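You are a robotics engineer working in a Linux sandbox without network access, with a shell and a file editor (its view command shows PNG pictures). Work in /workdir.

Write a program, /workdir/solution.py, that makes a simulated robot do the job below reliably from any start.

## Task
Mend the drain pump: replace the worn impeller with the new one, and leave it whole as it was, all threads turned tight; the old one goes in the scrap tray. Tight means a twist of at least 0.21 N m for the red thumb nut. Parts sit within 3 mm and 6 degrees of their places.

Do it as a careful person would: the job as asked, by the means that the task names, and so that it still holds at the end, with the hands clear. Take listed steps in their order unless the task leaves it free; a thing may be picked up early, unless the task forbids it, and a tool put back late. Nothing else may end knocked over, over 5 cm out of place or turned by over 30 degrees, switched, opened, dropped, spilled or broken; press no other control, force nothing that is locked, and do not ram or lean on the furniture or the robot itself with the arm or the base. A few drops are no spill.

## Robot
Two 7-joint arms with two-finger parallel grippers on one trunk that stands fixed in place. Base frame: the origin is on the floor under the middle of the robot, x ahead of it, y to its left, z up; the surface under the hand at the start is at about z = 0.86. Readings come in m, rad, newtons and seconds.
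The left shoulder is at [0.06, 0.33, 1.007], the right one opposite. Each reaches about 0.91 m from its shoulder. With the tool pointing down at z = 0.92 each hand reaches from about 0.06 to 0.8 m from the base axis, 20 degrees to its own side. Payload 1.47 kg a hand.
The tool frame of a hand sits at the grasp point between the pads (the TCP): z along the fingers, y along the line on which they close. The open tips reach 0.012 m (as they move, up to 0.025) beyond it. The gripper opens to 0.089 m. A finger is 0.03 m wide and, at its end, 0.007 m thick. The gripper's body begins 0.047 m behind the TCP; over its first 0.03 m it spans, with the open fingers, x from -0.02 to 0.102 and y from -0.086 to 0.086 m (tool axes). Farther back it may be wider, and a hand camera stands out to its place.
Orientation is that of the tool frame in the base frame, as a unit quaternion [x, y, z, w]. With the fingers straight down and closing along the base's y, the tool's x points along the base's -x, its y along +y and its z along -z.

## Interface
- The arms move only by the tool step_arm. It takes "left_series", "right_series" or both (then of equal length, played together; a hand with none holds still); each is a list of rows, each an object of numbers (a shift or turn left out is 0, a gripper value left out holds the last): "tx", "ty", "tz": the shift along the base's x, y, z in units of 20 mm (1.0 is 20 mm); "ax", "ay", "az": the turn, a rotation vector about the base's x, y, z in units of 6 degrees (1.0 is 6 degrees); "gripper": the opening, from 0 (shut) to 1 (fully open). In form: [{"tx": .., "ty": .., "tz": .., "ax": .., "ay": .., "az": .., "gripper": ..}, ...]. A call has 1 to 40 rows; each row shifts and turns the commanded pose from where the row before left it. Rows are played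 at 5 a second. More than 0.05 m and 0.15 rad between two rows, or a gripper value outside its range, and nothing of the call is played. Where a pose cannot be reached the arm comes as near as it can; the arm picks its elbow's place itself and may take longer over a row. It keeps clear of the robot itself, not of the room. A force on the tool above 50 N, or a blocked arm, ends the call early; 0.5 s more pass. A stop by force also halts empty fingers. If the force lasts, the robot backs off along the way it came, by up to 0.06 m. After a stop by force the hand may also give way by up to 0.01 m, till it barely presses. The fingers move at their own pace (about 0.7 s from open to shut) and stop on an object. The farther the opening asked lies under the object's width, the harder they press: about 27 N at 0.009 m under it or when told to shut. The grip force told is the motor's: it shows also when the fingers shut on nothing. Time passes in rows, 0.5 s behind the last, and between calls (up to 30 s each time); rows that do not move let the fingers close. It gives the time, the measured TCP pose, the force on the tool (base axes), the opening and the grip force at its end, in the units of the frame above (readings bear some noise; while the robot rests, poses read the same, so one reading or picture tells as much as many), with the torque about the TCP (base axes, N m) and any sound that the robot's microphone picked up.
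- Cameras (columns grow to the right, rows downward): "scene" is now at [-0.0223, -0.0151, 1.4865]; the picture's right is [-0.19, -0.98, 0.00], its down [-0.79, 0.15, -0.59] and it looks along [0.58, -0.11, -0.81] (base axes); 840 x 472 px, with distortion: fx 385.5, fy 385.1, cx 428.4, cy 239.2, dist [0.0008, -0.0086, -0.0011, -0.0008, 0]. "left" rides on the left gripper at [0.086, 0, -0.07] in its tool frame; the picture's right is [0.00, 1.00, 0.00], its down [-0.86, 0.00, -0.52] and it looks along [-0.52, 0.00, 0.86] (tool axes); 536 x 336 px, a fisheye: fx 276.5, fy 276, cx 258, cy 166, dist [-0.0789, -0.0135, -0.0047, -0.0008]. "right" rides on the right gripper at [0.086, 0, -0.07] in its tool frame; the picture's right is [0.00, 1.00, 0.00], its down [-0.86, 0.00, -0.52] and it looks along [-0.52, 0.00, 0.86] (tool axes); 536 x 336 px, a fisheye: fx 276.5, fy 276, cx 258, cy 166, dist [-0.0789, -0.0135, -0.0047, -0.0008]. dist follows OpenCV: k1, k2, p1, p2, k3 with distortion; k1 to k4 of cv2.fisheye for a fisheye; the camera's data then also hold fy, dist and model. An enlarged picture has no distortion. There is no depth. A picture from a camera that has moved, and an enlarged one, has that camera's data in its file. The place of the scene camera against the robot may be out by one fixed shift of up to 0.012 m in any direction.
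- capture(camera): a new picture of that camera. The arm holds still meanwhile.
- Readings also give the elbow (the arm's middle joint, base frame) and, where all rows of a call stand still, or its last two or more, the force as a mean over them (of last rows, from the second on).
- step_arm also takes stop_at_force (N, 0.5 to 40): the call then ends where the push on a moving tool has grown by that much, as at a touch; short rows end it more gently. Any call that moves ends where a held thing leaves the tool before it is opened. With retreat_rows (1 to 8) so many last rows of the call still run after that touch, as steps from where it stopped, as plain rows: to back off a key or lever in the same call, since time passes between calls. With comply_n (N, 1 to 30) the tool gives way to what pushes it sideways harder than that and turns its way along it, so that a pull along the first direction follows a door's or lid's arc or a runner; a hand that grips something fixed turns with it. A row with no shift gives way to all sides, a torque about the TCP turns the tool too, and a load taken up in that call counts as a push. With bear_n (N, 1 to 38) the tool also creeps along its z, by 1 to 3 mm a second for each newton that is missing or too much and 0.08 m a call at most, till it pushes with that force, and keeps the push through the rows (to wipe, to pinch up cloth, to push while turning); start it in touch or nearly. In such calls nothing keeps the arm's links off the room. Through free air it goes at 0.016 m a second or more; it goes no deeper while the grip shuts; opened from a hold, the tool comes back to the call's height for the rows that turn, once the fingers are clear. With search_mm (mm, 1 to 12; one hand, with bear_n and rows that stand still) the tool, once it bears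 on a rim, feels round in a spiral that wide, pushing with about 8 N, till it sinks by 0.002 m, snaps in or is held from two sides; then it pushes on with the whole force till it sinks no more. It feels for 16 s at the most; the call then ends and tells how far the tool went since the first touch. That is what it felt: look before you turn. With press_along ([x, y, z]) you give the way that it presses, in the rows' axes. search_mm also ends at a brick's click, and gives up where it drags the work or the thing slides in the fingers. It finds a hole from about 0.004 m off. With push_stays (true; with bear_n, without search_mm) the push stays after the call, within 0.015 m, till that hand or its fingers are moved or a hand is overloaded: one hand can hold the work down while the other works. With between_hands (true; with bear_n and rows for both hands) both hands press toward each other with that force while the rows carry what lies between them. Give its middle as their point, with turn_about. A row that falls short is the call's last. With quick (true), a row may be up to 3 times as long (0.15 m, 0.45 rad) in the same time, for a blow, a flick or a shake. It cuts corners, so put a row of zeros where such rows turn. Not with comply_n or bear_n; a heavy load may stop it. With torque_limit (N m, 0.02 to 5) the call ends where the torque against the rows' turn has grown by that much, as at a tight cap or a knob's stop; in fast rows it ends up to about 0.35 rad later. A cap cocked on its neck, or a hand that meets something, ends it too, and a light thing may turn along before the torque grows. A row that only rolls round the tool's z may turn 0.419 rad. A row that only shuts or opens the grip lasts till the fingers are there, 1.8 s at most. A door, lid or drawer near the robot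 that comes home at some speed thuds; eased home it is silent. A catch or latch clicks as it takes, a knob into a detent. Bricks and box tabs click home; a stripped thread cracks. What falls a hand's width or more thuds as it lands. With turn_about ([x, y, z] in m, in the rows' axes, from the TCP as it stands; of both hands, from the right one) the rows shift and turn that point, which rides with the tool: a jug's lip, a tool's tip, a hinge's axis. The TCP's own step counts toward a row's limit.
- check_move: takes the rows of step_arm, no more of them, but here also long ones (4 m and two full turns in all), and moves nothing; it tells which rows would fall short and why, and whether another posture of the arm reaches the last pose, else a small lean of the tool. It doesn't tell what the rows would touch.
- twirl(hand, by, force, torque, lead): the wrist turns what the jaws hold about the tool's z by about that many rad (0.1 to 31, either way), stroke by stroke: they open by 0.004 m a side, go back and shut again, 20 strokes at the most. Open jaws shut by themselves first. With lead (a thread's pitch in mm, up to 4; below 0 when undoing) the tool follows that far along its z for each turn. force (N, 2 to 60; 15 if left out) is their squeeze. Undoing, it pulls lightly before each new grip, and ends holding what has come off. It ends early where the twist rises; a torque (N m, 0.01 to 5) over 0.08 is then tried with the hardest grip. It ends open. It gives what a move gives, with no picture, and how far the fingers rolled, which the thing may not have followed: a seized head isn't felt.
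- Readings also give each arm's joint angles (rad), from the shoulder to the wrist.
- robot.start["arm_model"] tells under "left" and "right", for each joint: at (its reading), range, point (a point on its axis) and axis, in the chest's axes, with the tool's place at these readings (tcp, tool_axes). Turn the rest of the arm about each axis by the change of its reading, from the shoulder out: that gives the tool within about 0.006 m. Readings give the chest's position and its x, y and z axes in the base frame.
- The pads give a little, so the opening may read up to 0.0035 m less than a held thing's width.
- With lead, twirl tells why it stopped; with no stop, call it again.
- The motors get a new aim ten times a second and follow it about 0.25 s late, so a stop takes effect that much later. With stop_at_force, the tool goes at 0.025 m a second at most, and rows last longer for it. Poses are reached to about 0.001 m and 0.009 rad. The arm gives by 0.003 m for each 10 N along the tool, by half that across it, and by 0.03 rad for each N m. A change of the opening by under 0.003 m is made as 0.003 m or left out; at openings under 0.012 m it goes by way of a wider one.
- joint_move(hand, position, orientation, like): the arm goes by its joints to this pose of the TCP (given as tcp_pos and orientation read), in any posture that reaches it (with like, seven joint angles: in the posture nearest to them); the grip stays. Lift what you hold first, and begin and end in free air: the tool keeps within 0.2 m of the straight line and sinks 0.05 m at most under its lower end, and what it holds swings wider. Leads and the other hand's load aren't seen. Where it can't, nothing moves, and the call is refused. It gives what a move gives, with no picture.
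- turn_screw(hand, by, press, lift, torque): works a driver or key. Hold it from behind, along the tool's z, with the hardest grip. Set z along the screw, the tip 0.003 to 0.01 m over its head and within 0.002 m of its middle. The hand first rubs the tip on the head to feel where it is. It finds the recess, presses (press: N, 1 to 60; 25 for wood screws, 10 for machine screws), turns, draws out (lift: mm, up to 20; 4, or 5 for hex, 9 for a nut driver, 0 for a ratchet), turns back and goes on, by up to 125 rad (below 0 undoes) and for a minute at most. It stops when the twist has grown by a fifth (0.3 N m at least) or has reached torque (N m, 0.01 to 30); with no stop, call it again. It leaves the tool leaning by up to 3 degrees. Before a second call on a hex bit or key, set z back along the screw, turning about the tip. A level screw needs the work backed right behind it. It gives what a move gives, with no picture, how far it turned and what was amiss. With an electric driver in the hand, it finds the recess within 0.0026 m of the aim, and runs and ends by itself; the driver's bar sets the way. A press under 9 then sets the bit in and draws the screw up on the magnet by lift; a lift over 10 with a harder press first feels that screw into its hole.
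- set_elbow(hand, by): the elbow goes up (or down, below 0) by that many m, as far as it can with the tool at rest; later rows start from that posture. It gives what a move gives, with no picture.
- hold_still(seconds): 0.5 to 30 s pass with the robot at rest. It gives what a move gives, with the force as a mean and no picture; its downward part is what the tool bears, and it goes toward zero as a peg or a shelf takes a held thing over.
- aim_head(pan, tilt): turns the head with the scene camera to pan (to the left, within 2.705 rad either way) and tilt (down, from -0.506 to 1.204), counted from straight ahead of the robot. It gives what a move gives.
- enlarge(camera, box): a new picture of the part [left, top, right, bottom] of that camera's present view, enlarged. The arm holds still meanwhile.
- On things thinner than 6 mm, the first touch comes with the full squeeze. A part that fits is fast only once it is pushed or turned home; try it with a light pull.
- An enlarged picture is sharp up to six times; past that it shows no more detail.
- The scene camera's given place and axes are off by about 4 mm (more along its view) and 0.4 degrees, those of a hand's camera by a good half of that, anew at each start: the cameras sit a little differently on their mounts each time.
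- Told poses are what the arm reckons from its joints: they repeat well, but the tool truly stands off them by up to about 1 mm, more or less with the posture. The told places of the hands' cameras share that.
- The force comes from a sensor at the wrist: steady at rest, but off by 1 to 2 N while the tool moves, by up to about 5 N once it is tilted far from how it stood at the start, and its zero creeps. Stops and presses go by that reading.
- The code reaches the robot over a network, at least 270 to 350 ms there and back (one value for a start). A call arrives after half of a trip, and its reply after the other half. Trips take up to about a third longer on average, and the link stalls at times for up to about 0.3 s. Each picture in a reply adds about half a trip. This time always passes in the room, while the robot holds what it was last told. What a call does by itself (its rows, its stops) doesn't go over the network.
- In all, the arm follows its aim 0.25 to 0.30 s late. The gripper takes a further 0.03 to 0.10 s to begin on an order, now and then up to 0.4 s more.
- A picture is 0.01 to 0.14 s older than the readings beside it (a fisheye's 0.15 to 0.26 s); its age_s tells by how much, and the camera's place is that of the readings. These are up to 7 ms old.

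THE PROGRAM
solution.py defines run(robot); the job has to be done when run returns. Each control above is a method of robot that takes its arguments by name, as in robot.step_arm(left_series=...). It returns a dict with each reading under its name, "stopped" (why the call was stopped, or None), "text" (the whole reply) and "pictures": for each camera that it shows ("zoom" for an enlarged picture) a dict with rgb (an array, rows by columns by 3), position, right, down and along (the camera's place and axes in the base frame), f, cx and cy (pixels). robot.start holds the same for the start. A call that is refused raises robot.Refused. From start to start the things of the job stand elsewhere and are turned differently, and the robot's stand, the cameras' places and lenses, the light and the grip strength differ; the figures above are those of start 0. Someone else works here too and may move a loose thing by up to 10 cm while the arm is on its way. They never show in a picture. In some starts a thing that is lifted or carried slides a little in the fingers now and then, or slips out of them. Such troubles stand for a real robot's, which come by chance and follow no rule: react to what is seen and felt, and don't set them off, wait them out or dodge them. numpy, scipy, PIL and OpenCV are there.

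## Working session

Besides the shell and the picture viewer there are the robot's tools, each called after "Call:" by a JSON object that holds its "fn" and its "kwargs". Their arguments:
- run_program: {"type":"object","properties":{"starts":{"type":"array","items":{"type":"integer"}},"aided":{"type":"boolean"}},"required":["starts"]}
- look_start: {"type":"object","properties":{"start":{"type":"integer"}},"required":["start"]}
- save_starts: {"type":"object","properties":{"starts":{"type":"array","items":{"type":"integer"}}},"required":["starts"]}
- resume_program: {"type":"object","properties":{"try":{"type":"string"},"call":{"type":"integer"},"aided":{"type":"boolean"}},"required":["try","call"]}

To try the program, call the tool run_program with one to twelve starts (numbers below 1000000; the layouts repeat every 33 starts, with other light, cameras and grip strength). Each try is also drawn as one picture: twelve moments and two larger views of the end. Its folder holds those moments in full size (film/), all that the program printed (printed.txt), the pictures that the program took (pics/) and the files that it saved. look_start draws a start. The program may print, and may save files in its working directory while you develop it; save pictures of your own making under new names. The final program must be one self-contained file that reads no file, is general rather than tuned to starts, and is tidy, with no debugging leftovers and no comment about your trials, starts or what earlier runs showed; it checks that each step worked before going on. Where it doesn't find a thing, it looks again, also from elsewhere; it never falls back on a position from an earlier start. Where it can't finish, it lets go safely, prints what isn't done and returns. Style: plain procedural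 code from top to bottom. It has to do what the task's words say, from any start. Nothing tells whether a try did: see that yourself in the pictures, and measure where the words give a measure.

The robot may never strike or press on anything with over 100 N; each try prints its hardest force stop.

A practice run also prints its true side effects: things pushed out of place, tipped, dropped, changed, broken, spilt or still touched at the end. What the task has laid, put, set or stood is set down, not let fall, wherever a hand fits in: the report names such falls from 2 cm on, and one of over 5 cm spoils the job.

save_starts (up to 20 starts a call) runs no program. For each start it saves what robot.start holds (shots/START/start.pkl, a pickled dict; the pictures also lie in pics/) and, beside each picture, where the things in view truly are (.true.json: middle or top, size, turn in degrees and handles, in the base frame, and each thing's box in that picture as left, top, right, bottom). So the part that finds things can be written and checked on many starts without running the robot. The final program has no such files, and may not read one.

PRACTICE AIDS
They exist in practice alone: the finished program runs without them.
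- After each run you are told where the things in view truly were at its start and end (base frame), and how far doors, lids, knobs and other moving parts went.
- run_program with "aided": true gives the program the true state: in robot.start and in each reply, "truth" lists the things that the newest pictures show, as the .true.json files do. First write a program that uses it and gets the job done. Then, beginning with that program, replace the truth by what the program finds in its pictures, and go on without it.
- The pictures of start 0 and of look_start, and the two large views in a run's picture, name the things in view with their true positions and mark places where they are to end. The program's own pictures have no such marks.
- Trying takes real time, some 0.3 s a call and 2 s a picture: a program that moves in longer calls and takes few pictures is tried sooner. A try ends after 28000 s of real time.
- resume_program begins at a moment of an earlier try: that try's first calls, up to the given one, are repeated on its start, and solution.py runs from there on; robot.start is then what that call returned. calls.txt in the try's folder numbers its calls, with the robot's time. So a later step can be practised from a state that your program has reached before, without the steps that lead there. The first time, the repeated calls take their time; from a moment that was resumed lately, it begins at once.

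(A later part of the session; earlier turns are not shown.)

Call:
{"fn": "run_program", "kwargs": {"starts": [198,200,202,206,210,212,216,218,221,223,224,225], "aided": true}}

```text
start 198: the program ran to its end; ended at 1177 s after 520 calls; force stops 0; side effects: none; picture: runs/031_start198/film.png
truly, at the start (base frame, m): drain pump motor middle [0.362, -0.203, 0.934], turned -119.0 degrees; new impeller middle [0.326, 0.132, 0.877], turned 96.0 degrees; pump cover middle [0.352, -0.198, 0.976], turned -119.0 degrees; red thumb nut middle [0.387, -0.157, 0.995], turned -119.0 degrees; red thumb nut middle [0.336, -0.249, 0.995], turned -119.0 degrees; drain scrap top [0.439, -0.034, 0.864], turned 179.0 degrees; scrap tray middle [0.439, -0.034, 0.866], turned 179.0 degrees; button back middle [0.518, -0.016, 0.862], turned 90.0 degrees; spares dish middle [0.326, 0.132, 0.866], turned 96.0 degrees; button back middle [0.529, 0.029, 0.862], turned 90.0 degrees; button press ram middle [0.73, -0.07, 1.123], slid to -0.0 (shut 0.0, open 0.092); button back middle [0.547, -0.049, 0.862], turned 90.0 degrees; button back middle [0.526, -0.106, 0.862], turned 90.0 degrees; cloth button shell middle [0.572, 0.002, 0.862], turned 90.0 degrees; cloth button shell middle [0.588, 0.048, 0.862], turned 90.0 degrees; silver bangle middle [0.55, 0.14, 0.864], turned 90.0 degrees
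truly, at the end (base frame, m): drain pump motor middle [0.361, -0.203, 0.934], turned -119.0 degrees; new impeller middle [0.362, -0.203, 0.943], turned 61.0 degrees; pump cover middle [0.352, -0.198, 0.976], turned -120.0 degrees; red thumb nut middle [0.387, -0.157, 0.995], turned -172.0 degrees; red thumb nut middle [0.336, -0.25, 0.995], turned -81.0 degrees; worn impeller middle [0.44, -0.033, 0.877], turned -147.0 degrees; drain scrap top [0.439, -0.034, 0.864], turned 179.0 degrees; pump leaflet middle [0.345, -0.576, 0.993], turned -92.0 degrees; ironing press dial middle [0.47, 0.61, 0.893], turned to 0.0 degrees (shut 0.0, open 150.0); measuring jug middle [0.58, -0.56, 0.932], turned -120.0 degrees
truly, parts that move: button press ram slides from 0 (shut) to 92 (open) mm: -0 at the start, -0 to -0 on the way, -0 at the end; ironing press dial turns from 0 (shut) to 150 (open) degrees: 0 at the start, 0 to 0 on the way, 0 at the end; bobbin winder power switch turns from 0 (shut) to 50 (open) degrees: -0 at the start, -0 to -0 on the way, -0 at the end
The nuts bear 0.39 and 0.36 N m.

start 200: the program ran to its end; ended at 1294 s after 588 calls; force stops 0; side effects: none; picture: runs/031_start200/film.png
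truly, at the start (base frame, m): drain pump motor middle [0.546, -0.078, 0.934], turned -64.0 degrees; new impeller middle [0.448, 0.188, 0.877], turned 112.0 degrees; pump cover middle [0.536, -0.083, 0.976], turned -64.0 degrees; red thumb nut middle [0.522, -0.031, 0.995], turned -64.0 degrees; red thumb nut middle [0.57, -0.126, 0.995], turned -64.0 degrees; drain scrap top [0.585, 0.16, 0.864], turned 90.0 degrees; spares dish middle [0.448, 0.188, 0.866], turned 112.0 degrees; scrap tray middle [0.585, 0.16, 0.866], turned 90.0 degrees
truly, at the end (base frame, m): drain pump motor middle [0.545, -0.078, 0.934], turned -64.0 degrees; new impeller middle [0.545, -0.078, 0.943], turned -124.0 degrees; lint strainer middle [0.546, -0.078, 0.953], turned -64.0 degrees; pump cover middle [0.536, -0.083, 0.976], turned -64.0 degrees; red thumb nut middle [0.522, -0.031, 0.995], turned -117.0 degrees; red thumb nut middle [0.569, -0.126, 0.995], turned -117.0 degrees; worn impeller middle [0.588, 0.16, 0.877], turned 167.0 degrees; drain scrap top [0.585, 0.16, 0.864], turned 90.0 degrees; pump leaflet middle [0.515, -0.49, 0.993], turned -89.0 degrees
truly, parts that move: button press ram slides from 0 (shut) to 92 (open) mm: -0 at the start, -0 to -0 on the way, -0 at the end
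The nuts bear 0.39 and 0.34 N m.

start 202: the program ran to its end; ended at 1168 s after 537 calls; force stops 0; side effects: none; picture: runs/031_start202/film.png
truly, at the start (base frame, m): drain pump motor middle [0.386, -0.179, 0.934], turned -77.0 degrees; new impeller middle [0.308, 0.022, 0.877], turned 84.0 degrees; pump cover middle [0.375, -0.181, 0.976], turned -77.0 degrees; red thumb nut middle [0.374, -0.127, 0.995], turned -77.0 degrees; red thumb nut middle [0.397, -0.231, 0.995], turned -77.0 degrees; drain scrap top [0.435, 0.06, 0.864], turned 90.0 degrees; button press ram middle [0.73, -0.12, 1.123], slid to -0.0 (shut 0.0, open 0.092); scrap tray middle [0.435, 0.06, 0.866], turned 90.0 degrees; button back middle [0.529, -0.021, 0.862], turned 90.0 degrees; button back middle [0.518, -0.066, 0.862], turned 90.0 degrees; silver bangle middle [0.55, 0.09, 0.864], turned 90.0 degrees; cloth button shell middle [0.572, -0.048, 0.862], turned 90.0 degrees; cloth button shell middle [0.588, -0.002, 0.862], turned 90.0 degrees; button back middle [0.547, -0.099, 0.862], turned 90.0 degrees; spares dish middle [0.308, 0.022, 0.866], turned 84.0 degrees; pump leaflet middle [0.35, -0.558, 0.993], turned -88.0 degrees
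truly, at the end (base frame, m): drain pump motor middle [0.385, -0.179, 0.934], turned -77.0 degrees; new impeller middle [0.385, -0.179, 0.943], turned 104.0 degrees; pump cover middle [0.374, -0.181, 0.976], turned -78.0 degrees; red thumb nut middle [0.373, -0.127, 0.995], turned -140.0 degrees; red thumb nut middle [0.396, -0.231, 0.995], turned -111.0 degrees; worn impeller middle [0.436, 0.06, 0.877], turned -88.0 degrees; drain scrap top [0.435, 0.06, 0.864], turned 90.0 degrees; pump leaflet middle [0.35, -0.558, 0.993], turned -88.0 degrees; ironing press dial middle [0.469, 0.56, 0.893], turned to 0.0 degrees (shut 0.0, open 150.0)
truly, parts that move: button press ram slides from 0 (shut) to 92 (open) mm: -0 at the start, -0 to -0 on the way, -0 at the end; ironing press dial turns from 0 (shut) to 150 (open) degrees: 0 at the start, 0 to 0 on the way, 0 at the end; ultrasonic cleaner start button slides from 0 (shut) to 3 (open) mm: -0 at the start, -0 to -0 on the way, -0 at the end
The nuts bear 0.48 and 0.37 N m.

start 206: the program ran to its end; ended at 1153 s after 532 calls; force stops 0; side effects: none; picture: runs/031_start206/film.png
truly, at the start (base frame, m): drain pump motor middle [0.445, -0.111, 0.934], turned -126.0 degrees; new impeller middle [0.391, 0.132, 0.877], turned 84.0 degrees; pump cover middle [0.436, -0.104, 0.976], turned -126.0 degrees; red thumb nut middle [0.476, -0.068, 0.995], turned -126.0 degrees; red thumb nut middle [0.414, -0.154, 0.995], turned -126.0 degrees; drain scrap top [0.535, 0.11, 0.864], turned 90.0 degrees; spares dish middle [0.391, 0.132, 0.866], turned 84.0 degrees; scrap tray middle [0.535, 0.11, 0.866], turned 90.0 degrees; button back middle [0.626, -0.106, 0.862], turned 90.0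 degrees; pump leaflet middle [0.457, -0.523, 0.993], turned -88.0 degrees; silver bangle middle [0.65, 0.14, 0.864], turned 90.0 degrees; button back middle [0.629, 0.029, 0.862], turned 90.0 degrees
truly, at the end (base frame, m): drain pump motor middle [0.445, -0.11, 0.934], turned -125.0 degrees; new impeller middle [0.445, -0.11, 0.943], turned 53.0 degrees; pump cover middle [0.437, -0.104, 0.976], turned -125.0 degrees; red thumb nut middle [0.476, -0.067, 0.995], turned 175.0 degrees; red thumb nut middle [0.415, -0.153, 0.995], turned -163.0 degrees; worn impeller middle [0.535, 0.109, 0.877], turned 160.0 degrees; drain scrap top [0.535, 0.11, 0.864], turned 90.0 degrees; pump leaflet middle [0.457, -0.523, 0.993], turned -88.0 degrees
truly, parts that move: button press ram slides from 0 (shut) to 92 (open) mm: -0 at the start, -0 to -0 on the way, -0 at the end
The nuts bear 0.42 and 0.45 N m.

start 210: the program ran to its end; ended at 1201 s after 555 calls; force stops 0; side effects: none; picture: runs/031_start210/film.png
truly, at the start (base frame, m): drain pump motor middle [0.523, -0.169, 0.934], turned -80.0 degrees; new impeller middle [0.394, 0.041, 0.877], turned 88.0 degrees; pump cover middle [0.512, -0.171, 0.976], turned -80.0 degrees; red thumb nut middle [0.514, -0.117, 0.995], turned -80.0 degrees; red thumb nut middle [0.532, -0.221, 0.995], turned -80.0 degrees; drain scrap top [0.535, 0.06, 0.864], turned 90.0 degrees; spares dish middle [0.394, 0.041, 0.866], turned 88.0 degrees; scrap tray middle [0.535, 0.06, 0.866], turned 90.0 degrees; button back middle [0.629, -0.021, 0.862], turned 90.0 degrees; silver bangle middle [0.65, 0.09, 0.864], turned 90.0 degrees; button back middle [0.618, -0.066, 0.862], turned 90.0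 degrees; folded glasses middle [0.65, 0.23, 0.881], turned -100.0 degrees; cloth button shell middle [0.672, -0.048, 0.862], turned 90.0 degrees; button back middle [0.647, -0.099, 0.862], turned 90.0 degrees; cloth button shell middle [0.688, -0.002, 0.862], turned 90.0 degrees
truly, at the end (base frame, m): drain pump motor middle [0.522, -0.169, 0.934], turned -80.0 degrees; new impeller middle [0.522, -0.169, 0.943], turned 101.0 degrees; pump cover middle [0.511, -0.171, 0.976], turned -80.0 degrees; red thumb nut middle [0.513, -0.117, 0.995], turned -147.0 degrees; red thumb nut middle [0.531, -0.221, 0.995], turned -129.0 degrees; worn impeller middle [0.535, 0.062, 0.877], turned 155.0 degrees; drain scrap top [0.535, 0.06, 0.864], turned 90.0 degrees; pump leaflet middle [0.432, -0.598, 0.993], turned -85.0 degrees
truly, parts that move: button press ram slides from 0 (shut) to 92 (open) mm: -0 at the start, -0 to -0 on the way, -0 at the end
The nuts bear 0.44 and 0.39 N m.

start 212: the program ran to its end; ended at 1149 s after 528 calls; force stops 0; side effects: none; picture: runs/031_start212/film.png
truly, at the start (base frame, m): drain pump motor middle [0.374, -0.167, 0.934], turned -78.0 degrees; new impeller middle [0.283, 0.096, 0.877], turned 100.0 degrees; pump cover middle [0.363, -0.169, 0.976], turned -78.0 degrees; red thumb nut middle [0.363, -0.115, 0.995], turned -78.0 degrees; red thumb nut middle [0.385, -0.219, 0.995], turned -78.0 degrees; drain scrap top [0.435, 0.16, 0.864], turned 90.0 degrees; spares dish middle [0.283, 0.096, 0.866], turned 100.0 degrees; scrap tray middle [0.435, 0.16, 0.866], turned 90.0 degrees; pump leaflet middle [0.356, -0.504, 0.993], turned -95.0 degrees; button back middle [0.518, 0.034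, 0.862], turned 90.0 degrees; button press ram middle [0.73, -0.02, 1.123], slid to -0.0 (shut 0.0, open 0.092); button back middle [0.529, 0.079, 0.862], turned 90.0 degrees; red thread spool middle [0.58, -0.28, 0.885], turned 90.0 degrees
truly, at the end (base frame, m): drain pump motor middle [0.373, -0.167, 0.934], turned -77.0 degrees; new impeller middle [0.373, -0.167, 0.943], turned 103.0 degrees; pump cover middle [0.362, -0.169, 0.976], turned -78.0 degrees; red thumb nut middle [0.361, -0.115, 0.995], turned -142.0 degrees; red thumb nut middle [0.384, -0.218, 0.995], turned -150.0 degrees; worn impeller middle [0.435, 0.161, 0.877], turned 161.0 degrees; drain scrap top [0.435, 0.16, 0.864], turned 90.0 degrees; pump leaflet middle [0.356, -0.504, 0.993], turned -95.0 degrees; ironing press dial middle [0.469, 0.66, 0.893], turned to 0.0 degrees (shut 0.0, open 150.0); measuring jug middle [0.58, -0.51, 0.932], turned -120.0 degrees
truly, parts that move: button press ram slides from 0 (shut) to 92 (open) mm: -0 at the start, -0 to -0 on the way, -0 at the end; ironing press dial turns from 0 (shut) to 150 (open) degrees: 0 at the start, 0 to 0 on the way, 0 at the end
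The nuts bear 0.39 and 0.38 N m.

start 216: the program ran to its end; ended at 1213 s after 577 calls; force stops 0; side effects: none; picture: runs/031_start216/film.png
truly, at the start (base frame, m): drain pump motor middle [0.472, -0.019, 0.934], turned -86.0 degrees; new impeller middle [0.408, 0.148, 0.877], turned 93.0 degrees; pump cover middle [0.461, -0.02, 0.976], turned -86.0 degrees; red thumb nut middle [0.468, 0.033, 0.995], turned -86.0 degrees; red thumb nut middle [0.476, -0.072, 0.995], turned -86.0 degrees; drain scrap top [0.535, 0.16, 0.864], turned 90.0 degrees; spares dish middle [0.408, 0.148, 0.866], turned 93.0 degrees; scrap tray middle [0.535, 0.16, 0.866], turned 90.0 degrees
truly, at the end (base frame, m): drain pump motor middle [0.475, -0.022, 0.934], turned -89.0 degrees; new impeller middle [0.474, -0.022, 0.943], turned 92.0 degrees; pump cover middle [0.464, -0.022, 0.977], turned -90.0 degrees; red thumb nut middle [0.474, 0.031, 0.995], turned 118.0 degrees; red thumb nut middle [0.476, -0.075, 0.997], turned -133.0 degrees; worn impeller middle [0.534, 0.16, 0.877], turned -25.0 degrees; drain scrap top [0.535, 0.16, 0.864], turned 90.0 degrees; pump leaflet middle [0.45, -0.432, 0.993], turned -93.0 degrees
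truly, parts that move: button press ram slides from 0 (shut) to 92 (open) mm: -0 at the start, -0 to -0 on the way, -0 at the end
The nuts bear 0.32 and 0.31 N m.

start 218: the program ran to its end; ended at 1185 s after 541 calls; force stops 0; side effects: none; picture: runs/031_start218/film.png
truly, at the start (base frame, m): drain pump motor middle [0.367, -0.077, 0.934], turned -132.0 degrees; new impeller middle [0.346, 0.117, 0.877], turned 107.0 degrees; pump cover middle [0.359, -0.07, 0.976], turned -132.0 degrees; red thumb nut middle [0.403, -0.038, 0.995], turned -132.0 degrees; red thumb nut middle [0.332, -0.117, 0.995], turned -132.0 degrees; drain scrap top [0.485, 0.11, 0.864], turned 90.0 degrees; spares dish middle [0.346, 0.117, 0.866], turned 107.0 degrees; scrap tray middle [0.485, 0.11, 0.866], turned 90.0 degrees; silver bangle middle [0.6, 0.14, 0.864], turned 90.0 degrees; button back middle [0.579, 0.029, 0.862], turned 90.0 degrees; folded glasses middle [0.6, 0.28, 0.881], turned -100.0 degrees; button back middle [0.568, -0.016, 0.862], turned 90.0 degrees; cloth button shell middle [0.638, 0.048, 0.862], turned 90.0 degrees; cloth button shell middle [0.622, 0.002, 0.862], turned 90.0 degrees; button back middle [0.597, -0.049, 0.862], turned 90.0 degrees; button back middle [0.576, -0.106, 0.862], turned 90.0 degrees
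truly, at the end (base frame, m): drain pump motor middle [0.366, -0.077, 0.934], turned -131.0 degrees; new impeller middle [0.366, -0.076, 0.943], turned 51.0 degrees; pump cover middle [0.358, -0.069, 0.976], turned -131.0 degrees; red thumb nut middle [0.4, -0.036, 0.995], turned -178.0 degrees; red thumb nut middle [0.331, -0.117, 0.995], turned 177.0 degrees; worn impeller middle [0.486, 0.11, 0.877], turned 159.0 degrees; drain scrap top [0.485, 0.11, 0.864], turned 90.0 degrees; pump leaflet middle [0.386, -0.581, 0.993], turned -96.0 degrees; ironing press dial middle [0.519, 0.61, 0.893], turned to 0.0 degrees (shut 0.0, open 150.0)
truly, parts that move: ironing press dial turns from 0 (shut) to 150 (open) degrees: 0 at the start, 0 to 0 on the way, 0 at the end; button press ram slides from 0 (shut) to 92 (open) mm: -0 at the start, -0 to -0 on the way, -0 at the end
The nuts bear 0.47 and 0.36 N m.

start 221: the program ran to its end; ended at 1153 s after 524 calls; force stops 0; side effects: none; picture: runs/031_start221/film.png
truly, at the start (base frame, m): drain pump motor middle [0.347, -0.166, 0.934], turned -88.0 degrees; new impeller middle [0.354, 0.11, 0.877], turned 105.0 degrees; pump cover middle [0.336, -0.167, 0.976], turned -88.0 degrees; red thumb nut middle [0.345, -0.113, 0.995], turned -88.0 degrees; red thumb nut middle [0.349, -0.219, 0.995], turned -88.0 degrees; drain scrap top [0.489, -0.056, 0.864], turned -79.0 degrees; scrap tray middle [0.489, -0.056, 0.866], turned -79.0 degrees; spares dish middle [0.354, 0.11, 0.866], turned 105.0 degrees; button back middle [0.568, -0.016, 0.862], turned 90.0 degrees; button back middle [0.579, 0.029, 0.862], turned 90.0 degrees; button back middle [0.597, -0.049, 0.862], turned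 90.0 degrees; button back middle [0.576, -0.106, 0.862], turned 90.0 degrees; cloth button shell middle [0.622, 0.002, 0.862], turned 90.0 degrees; silver bangle middle [0.6, 0.14, 0.864], turned 90.0 degrees; cloth button shell middle [0.638, 0.048, 0.862], turned 90.0 degrees; cloth button shell middle [0.631, -0.083, 0.862], turned 90.0 degrees
truly, at the end (base frame, m): drain pump motor middle [0.346, -0.167, 0.934], turned -88.0 degrees; new impeller middle [0.347, -0.166, 0.943], turned 93.0 degrees; pump cover middle [0.335, -0.167, 0.977], turned -88.0 degrees; red thumb nut middle [0.345, -0.114, 0.995], turned 123.0 degrees; red thumb nut middle [0.348, -0.219, 0.997], turned -145.0 degrees; worn impeller middle [0.49, -0.055, 0.877], turned -142.0 degrees; drain scrap top [0.489, -0.056, 0.864], turned -79.0 degrees; pump leaflet middle [0.391, -0.571, 0.993], turned -95.0 degrees; ironing press dial middle [0.519, 0.61, 0.893], turned to 0.0 degrees (shut 0.0, open 150.0)
truly, parts that move: button press ram slides from 0 (shut) to 92 (open) mm: -0 at the start, -0 to -0 on the way, -0 at the end; ironing press dial turns from 0 (shut) to 150 (open) degrees: 0 at the start, 0 to 0 on the way, 0 at the end; bobbin winder power switch turns from 0 (shut) to 50 (open) degrees: -0 at the start, -0 to -0 on the way, -0 at the end
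The nuts bear 0.39 and 0.36 N m.

start 223: the program ran to its end; ended at 1232 s after 563 calls; force stops 0; side effects: none; picture: runs/031_start223/film.png
truly, at the start (base frame, m): drain pump motor middle [0.321, -0.067, 0.934], turned -75.0 degrees; new impeller middle [0.295, 0.155, 0.877], turned 104.0 degrees; pump cover middle [0.311, -0.07, 0.976], turned -75.0 degrees; red thumb nut middle [0.307, -0.016, 0.995], turned -75.0 degrees; red thumb nut middle [0.335, -0.118, 0.995], turned -75.0 degrees; drain scrap top [0.435, 0.16, 0.864], turned 90.0 degrees; scrap tray middle [0.435, 0.16, 0.866], turned 90.0 degrees; spares dish middle [0.295, 0.155, 0.866], turned 104.0 degrees; button press ram middle [0.73, -0.02, 1.123], slid to -0.0 (shut 0.0, open 0.092); button back middle [0.529, 0.079, 0.862], turned 90.0 degrees; button back middle [0.518, 0.034, 0.862], turned 90.0 degrees; silver bangle middle [0.55, 0.19, 0.864], turned 90.0 degrees; red thread spool middle [0.58, -0.28, 0.885], turned 90.0 degrees; cloth button shell middle [0.572, 0.052, 0.862], turned 90.0 degrees; cloth button shell middle [0.588, 0.098, 0.862], turned 90.0 degrees; button back middle [0.547, 0.001, 0.862], turned 90.0 degrees
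truly, at the end (base frame, m): drain pump motor middle [0.32, -0.067, 0.934], turned -75.0 degrees; new impeller middle [0.32, -0.067, 0.943], turned 107.0 degrees; pump cover middle [0.31, -0.07, 0.976], turned -75.0 degrees; red thumb nut middle [0.306, -0.016, 0.995], turned -139.0 degrees; red thumb nut middle [0.334, -0.118, 0.995], turned -126.0 degrees; worn impeller middle [0.435, 0.16, 0.877], turned -180.0 degrees; drain scrap top [0.435, 0.16, 0.864], turned 90.0 degrees; ironing press dial middle [0.469, 0.66, 0.893], turned to 0.0 degrees (shut 0.0, open 150.0); measuring jug middle [0.58, -0.51, 0.932], turned -120.0 degrees
truly, parts that move: button press ram slides from 0 (shut) to 92 (open) mm: -0 at the start, -0 to -0 on the way, -0 at the end; ironing press dial turns from 0 (shut) to 150 (open) degrees: 0 at the start, 0 to 0 on the way, 0 at the end
The nuts bear 0.38 and 0.36 N m.

start 224: the simulator could not run this start; take another

start 225: the program ran to its end; ended at 1193 s after 534 calls; force stops 0; side effects: none; picture: runs/031_start225/film.png
truly, at the start (base frame, m): drain pump motor middle [0.424, -0.147, 0.934], turned -107.0 degrees; new impeller middle [0.3, 0.067, 0.877], turned 92.0 degrees; pump cover middle [0.414, -0.144, 0.976], turned -107.0 degrees; red thumb nut middle [0.44, -0.096, 0.995], turned -107.0 degrees; red thumb nut middle [0.409, -0.198, 0.995], turned -107.0 degrees; drain scrap top [0.435, 0.11, 0.864], turned 90.0 degrees; scrap tray middle [0.435, 0.11, 0.866], turned 90.0 degrees; spares dish middle [0.3, 0.067, 0.866], turned 92.0 degrees; button back middle [0.529, 0.029, 0.862], turned 90.0 degrees; silver bangle middle [0.55, 0.14, 0.864], turned 90.0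 degrees; button back middle [0.518, -0.016, 0.862], turned 90.0 degrees; folded glasses middle [0.55, 0.28, 0.881], turned -100.0 degrees; cloth button shell middle [0.588, 0.048, 0.862], turned 90.0 degrees; cloth button shell middle [0.572, 0.002, 0.862], turned 90.0 degrees; button back middle [0.547, -0.049, 0.862], turned 90.0 degrees; button press ram middle [0.73, -0.07, 1.123], slid to -0.0 (shut 0.0, open 0.092)
truly, at the end (base frame, m): drain pump motor middle [0.424, -0.152, 0.934], turned -107.0 degrees; new impeller middle [0.425, -0.152, 0.943], turned 67.0 degrees; pump cover middle [0.414, -0.149, 0.976], turned -107.0 degrees; red thumb nut middle [0.439, -0.102, 0.995], turned 174.0 degrees; red thumb nut middle [0.409, -0.203, 0.995], turned -165.0 degrees; worn impeller middle [0.435, 0.11, 0.877], turned -126.0 degrees; drain scrap top [0.435, 0.11, 0.864], turned 90.0 degrees; pump leaflet middle [0.343, -0.548, 0.993], turned -95.0 degrees; ironing press dial middle [0.469, 0.61, 0.893], turned to 0.0 degrees (shut 0.0, open 150.0); measuring jug middle [0.58, -0.56, 0.932], turned -120.0 degrees
truly, parts that move: button press ram slides from 0 (shut) to 92 (open) mm: -0 at the start, -0 to -0 on the way, -0 at the end; ironing press dial turns from 0 (shut) to 150 (open) degrees: 0 at the start, 0 to 0 on the way, 0 at the end; ultrasonic cleaner start button slides from 0 (shut) to 3 (open) mm: -0 at the start, -0 to -0 on the way, -0 at the end
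The nuts bear 0.34 and 0.47 N m.
```

```bash
cd /workdir; python dev/sm.py 031 | cut -c1-420; for s in 216 221; do awk '/step 8/,0' runs/031_start$s/log.txt | grep "inspect\|height\|lowered\|searched\|rubbed\|wring\|=====\|hold" | cut -c1-170; done
```

```text
031_start198 |0 |1 |2 |3 |4 |5 |6 L14.7 s-0.2 r-0.2 |7 L0.1 r-0.0 h-1.1 |8 L1.7 r0.4 |9 L6.3 |10 glance<53>0.0 L21.6 s6.4 |11 w0.34 w0.42 w0.36 w0.39 |end 1176.8 wall=1786
031_start200 |0 |1 |2 |3 |4 |5 SLID<29> |6 SLID<35> L-0.3 r-0.4 |7 glance<42>0.27 L0.2 r0.1 |8 L-0.1 r-0.3 |9 L6.3 h3.1 |10 L6.5 |11 w0.45 w0.38 w0.34 w0.39 |end 1293.8 wall=1872
031_start202 |0 |1 |2 |3 |4 h1.3 |5 h1.2 |6 L14.6 s-0.1 r-0.2 |7 L0.1 r-0.1 |8 L2.4 r0.2 |9 L21.1 s6.0 h5.9 h3.6 |10 L6.8 |11 w0.32 w0.5 w0.37 w0.48 |end 1167.7 wall=1813
031_start206 |0 |1 |2 |3 |4 |5 |6 L14.7 s-0.1 r-0.2 |7 L0.3 r0.1 |8 L0.1 r-0.1 |9 L6.3 |10 L20.1 s5.3 |11 w0.39 w0.42 w0.45 w0.42 |end 1153.2 wall=1684
031_start210 |0 |1 |2 |3 |4 |5 SLID<29> |6 L13.2 s-0.5 r-0.6 |7 L-0.5 r-0.6 |8 L1.8 r-0.7 |9 L6.1 |10 L5.8 |11 w0.19 w0.34 w0.41 w0.39 w0.44 |end 1200.5 wall=1780
031_start212 |0 |1 |2 |3 |4 m0.013 |5 m0.013 SLID<29> |6 L15.1 s-0.3 r-0.4 |7 L-0.2 r-0.1 |8 L1.4 r0.5 |9 L6.6 h2.4 |10 L6.3 |11 w0.26 w0.43 w0.37 w0.38 w0.39 |end 1148.7 wall=1711
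031_start216 |0 |1 h5.9 m0.006 |2 m0.006 |3 m0.006 |4 m0.009 |5 m0.009 |6 L15.5 s-0.0 r-0.1 |7 L0.4 r0.0 |8 L1.9 r0.9 |9 L6.8 |10 glance<59>0.6 L20.9 s5.7 h1.7 |11 h1.8 w0.35 w0.42 h1.9 w0.31 w0.32 h1.8 |end 1212.6 wall=1697
031_start218 |0 |1 |2 |3 |4 m0.013 |5 m0.013 |6 L13.4 s-0.6 r-0.6 |7 L-0.4 r-0.3 |8 SLID<47> L0.8 r-1.5 |9 L5.9 |10 L20.6 s6.0 |11 w0.35 w0.39 w0.36 w0.47 |end 1184.6 wall=1781
031_start221 |0 |1 |2 |3 |4 |5 |6 L14.4 s-0.1 r-0.2 |7 L0.0 r-0.2 |8 glance<41>0.18 L26.3 s-1.4 r-1.5 |9 L6.3 |10 L6.4 h2.1 |11 h1.7 w0.35 w0.39 h2.1 w0.36 w0.39 h1.8 |end 1152.9 wall=1676
031_start223 |0 |1 |2 |3 |4 |5 SLID<29> |6 L15.0 s-0.2 r-0.3 |7 L0.2 r-0.1 |8 L1.7 r-0.5 |9 L6.1 h2.3 h1.5 |10 L6.2 |11 w0.1 w0.37 w0.37 w0.36 w0.38 |end 1231.4 wall=1865
031_start225 |0 |1 |2 |3 |4 SLID<22> |5 |6 L14.6 s-0.5 r-0.6 h1.9 |7 L0.1 r-0.2 |8 L-0.3 r-0.4 |9 glance<48>0.04 L6.4 |10 L20.2 s5.4 h5.2 |11 w0.4 w0.39 w0.47 w0.34 |end 1193.3 wall=1792
===== step 8 put back the cover calls=314 t=661.9 wall=872
  <48> hold cover share=0.91 at=[443.0, -21.4, 1030.5] yaw=-85.7 tilt=0.3 err=[0.6, -0.0, 0.5] dyaw=0.3 truetilt=0
lowered cover 0 1.9
rubbed cover 0 0.9
  <50> inspect cover share=0.75 at=[473.7, -20.1, 938.1] yaw=-85.9 tilt=0.6 err=[0.2, -0.4, -0.9] dyaw=0.1 truetilt=1
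height cover 0.1
===== step 9 screw on the first nut calls=334 t=703.1 wall=928
  <54> hold first nut share=1.00 at=[471.5, 4.0, 1064.3] yaw=-39.9 tilt=0.0 err=[0.5, -0.0, 1.3] dyaw=77.1 truetilt=0
lowered first nut 0 6.8
  <56> inspect first nut share=0.97 at=[469.2, 33.6, 986.7] yaw=-85.8 tilt=0.2 err=[1.2, -0.4, -0.3] dyaw=123.2 truetilt=0
height first nut -0.1
===== step 10 screw on the second nut calls=422 t=914.5 wall=1265
  <60> hold second nut share=1.00 at=[478.4, -101.9, 1064.0] yaw=-37.1 tilt=0.4 err=[0.4, 0.1, 1.0] dyaw=89.9 truetilt=0
lowered second nut 0 20.9
searched second nut 0 5.7
  <62> inspect second nut share=0.97 at=[476.5, -75.2, 988.9] yaw=-89.1 tilt=0.2 err=[0.5, -0.1, -0.1] dyaw=23.9 truetilt=0
height second nut 1.7
===== step 11 tighten the nuts calls=497 t=1078.2 wall=1509
  <64> inspect second nut share=0.90 at=[476.3, -75.0, 989.0] yaw=-89.1 tilt=0.2 err=[0.3, 0.1, -0.0] dyaw=23.9 truetilt=0
height second nut 1.8
wring second nut 0.35
  <66> inspect first nut share=0.95 at=[474.5, 30.9, 987.0] yaw=-89.1 tilt=0.3 err=[0.5, -0.1, -0.0] dyaw=121.9 truetilt=0
height first nut 0.2
wring first nut 0.42
  <68> inspect second nut share=0.97 at=[476.4, -75.2, 989.1] yaw=-89.1 tilt=0.2 err=[0.4, -0.1, 0.1] dyaw=28.9 truetilt=0
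height second nut 1.9
wring second nut 0.31
  <70> inspect first nut share=0.99 at=[474.5, 30.6, 986.8] yaw=-89.2 tilt=0.2 err=[0.5, -0.3, -0.2] dyaw=139.8 truetilt=0
height first nut 0.0
wring first nut 0.32
  <72> inspect first nut share=0.93 at=[474.0, 31.3, 987.8] yaw=-89.1 tilt=0.3 err=[-0.0, 0.4, 0.8] dyaw=152.9 truetilt=0
height first nut 1.0
  <74> inspect second nut share=0.96 at=[476.1, -75.2, 988.9] yaw=-89.2 tilt=0.2 err=[0.1, -0.2, -0.1] dyaw=43.8 truetilt=0
height second nut 1.8
===== end calls=577 t=1212.6 wall=1697
===== step 8 put back the cover calls=276 t=608.1 wall=825
  <45> hold cover share=0.78 at=[317.2, -167.6, 1029.6] yaw=-88.0 tilt=0.4 err=[0.5, 0.2, -0.5] dyaw=-0.0 truetilt=0
lowered cover 0 26.3
searched cover 0 -1.4
rubbed cover 0 -1.5
  <47> inspect cover share=0.81 at=[347.1, -166.1, 938.3] yaw=-87.6 tilt=0.3 err=[0.8, -0.5, 0.3] dyaw=0.4 truetilt=0
height cover 0.2
===== step 9 screw on the first nut calls=303 t=672.9 wall=917
  <51> hold first nut share=1.00 at=[345.5, -143.1, 1062.5] yaw=-37.2 tilt=0.2 err=[-0.5, -0.1, 0.5] dyaw=84.8 truetilt=0
lowered first nut 0 6.3
  <53> inspect first nut share=0.87 at=[344.2, -113.4, 987.0] yaw=-87.5 tilt=0.2 err=[0.2, -0.4, -0.0] dyaw=102.5 truetilt=0
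height first nut -0.1
===== step 10 screw on the second nut calls=386 t=871.4 wall=1240
  <57> hold second nut share=1.00 at=[350.5, -249.4, 1063.4] yaw=-37.1 tilt=0.4 err=[0.4, -0.4, 0.4] dyaw=86.9 truetilt=1
lowered second nut 0 6.4
  <59> inspect second nut share=0.74 at=[348.1, -219.9, 989.1] yaw=-87.9 tilt=0.2 err=[0.1, -0.9, 0.1] dyaw=51.1 truetilt=0
height second nut 2.1
===== step 11 tighten the nuts calls=458 t=1032.8 wall=1476
  <61> inspect second nut share=0.78 at=[348.2, -219.5, 988.8] yaw=-88.0 tilt=0.2 err=[0.2, -0.5, -0.2] dyaw=51.0 truetilt=0
height second nut 1.7
wring second nut 0.35
  <63> inspect first nut share=0.85 at=[344.7, -114.0, 987.8] yaw=-88.2 tilt=0.2 err=[0.8, -0.0, 0.8] dyaw=101.8 truetilt=0
height first nut 0.7
wring first nut 0.39
  <65> inspect second nut share=0.78 at=[348.1, -219.6, 989.1] yaw=-88.0 tilt=0.2 err=[0.1, -0.6, 0.1] dyaw=53.0 truetilt=0
height second nut 2.1
wring second nut 0.36
  <67> inspect first nut share=0.78 at=[344.8, -114.0, 986.9] yaw=-88.3 tilt=0.2 err=[0.8, -0.1, -0.1] dyaw=138.7 truetilt=0
height first nut -0.2
wring first nut 0.39
  <69> inspect first nut share=0.79 at=[344.8, -113.8, 987.5] yaw=-88.2 tilt=0.2 err=[-0.2, 0.2, 0.5] dyaw=148.8 truetilt=0
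height first nut 0.4
  <71> inspect second nut share=0.81 at=[348.0, -219.7, 988.8] yaw=-88.1 tilt=0.2 err=[0.1, -0.7, -0.2] dyaw=56.9 truetilt=0
height second nut 1.8
===== end calls=524 t=1152.9 wall=1676
```

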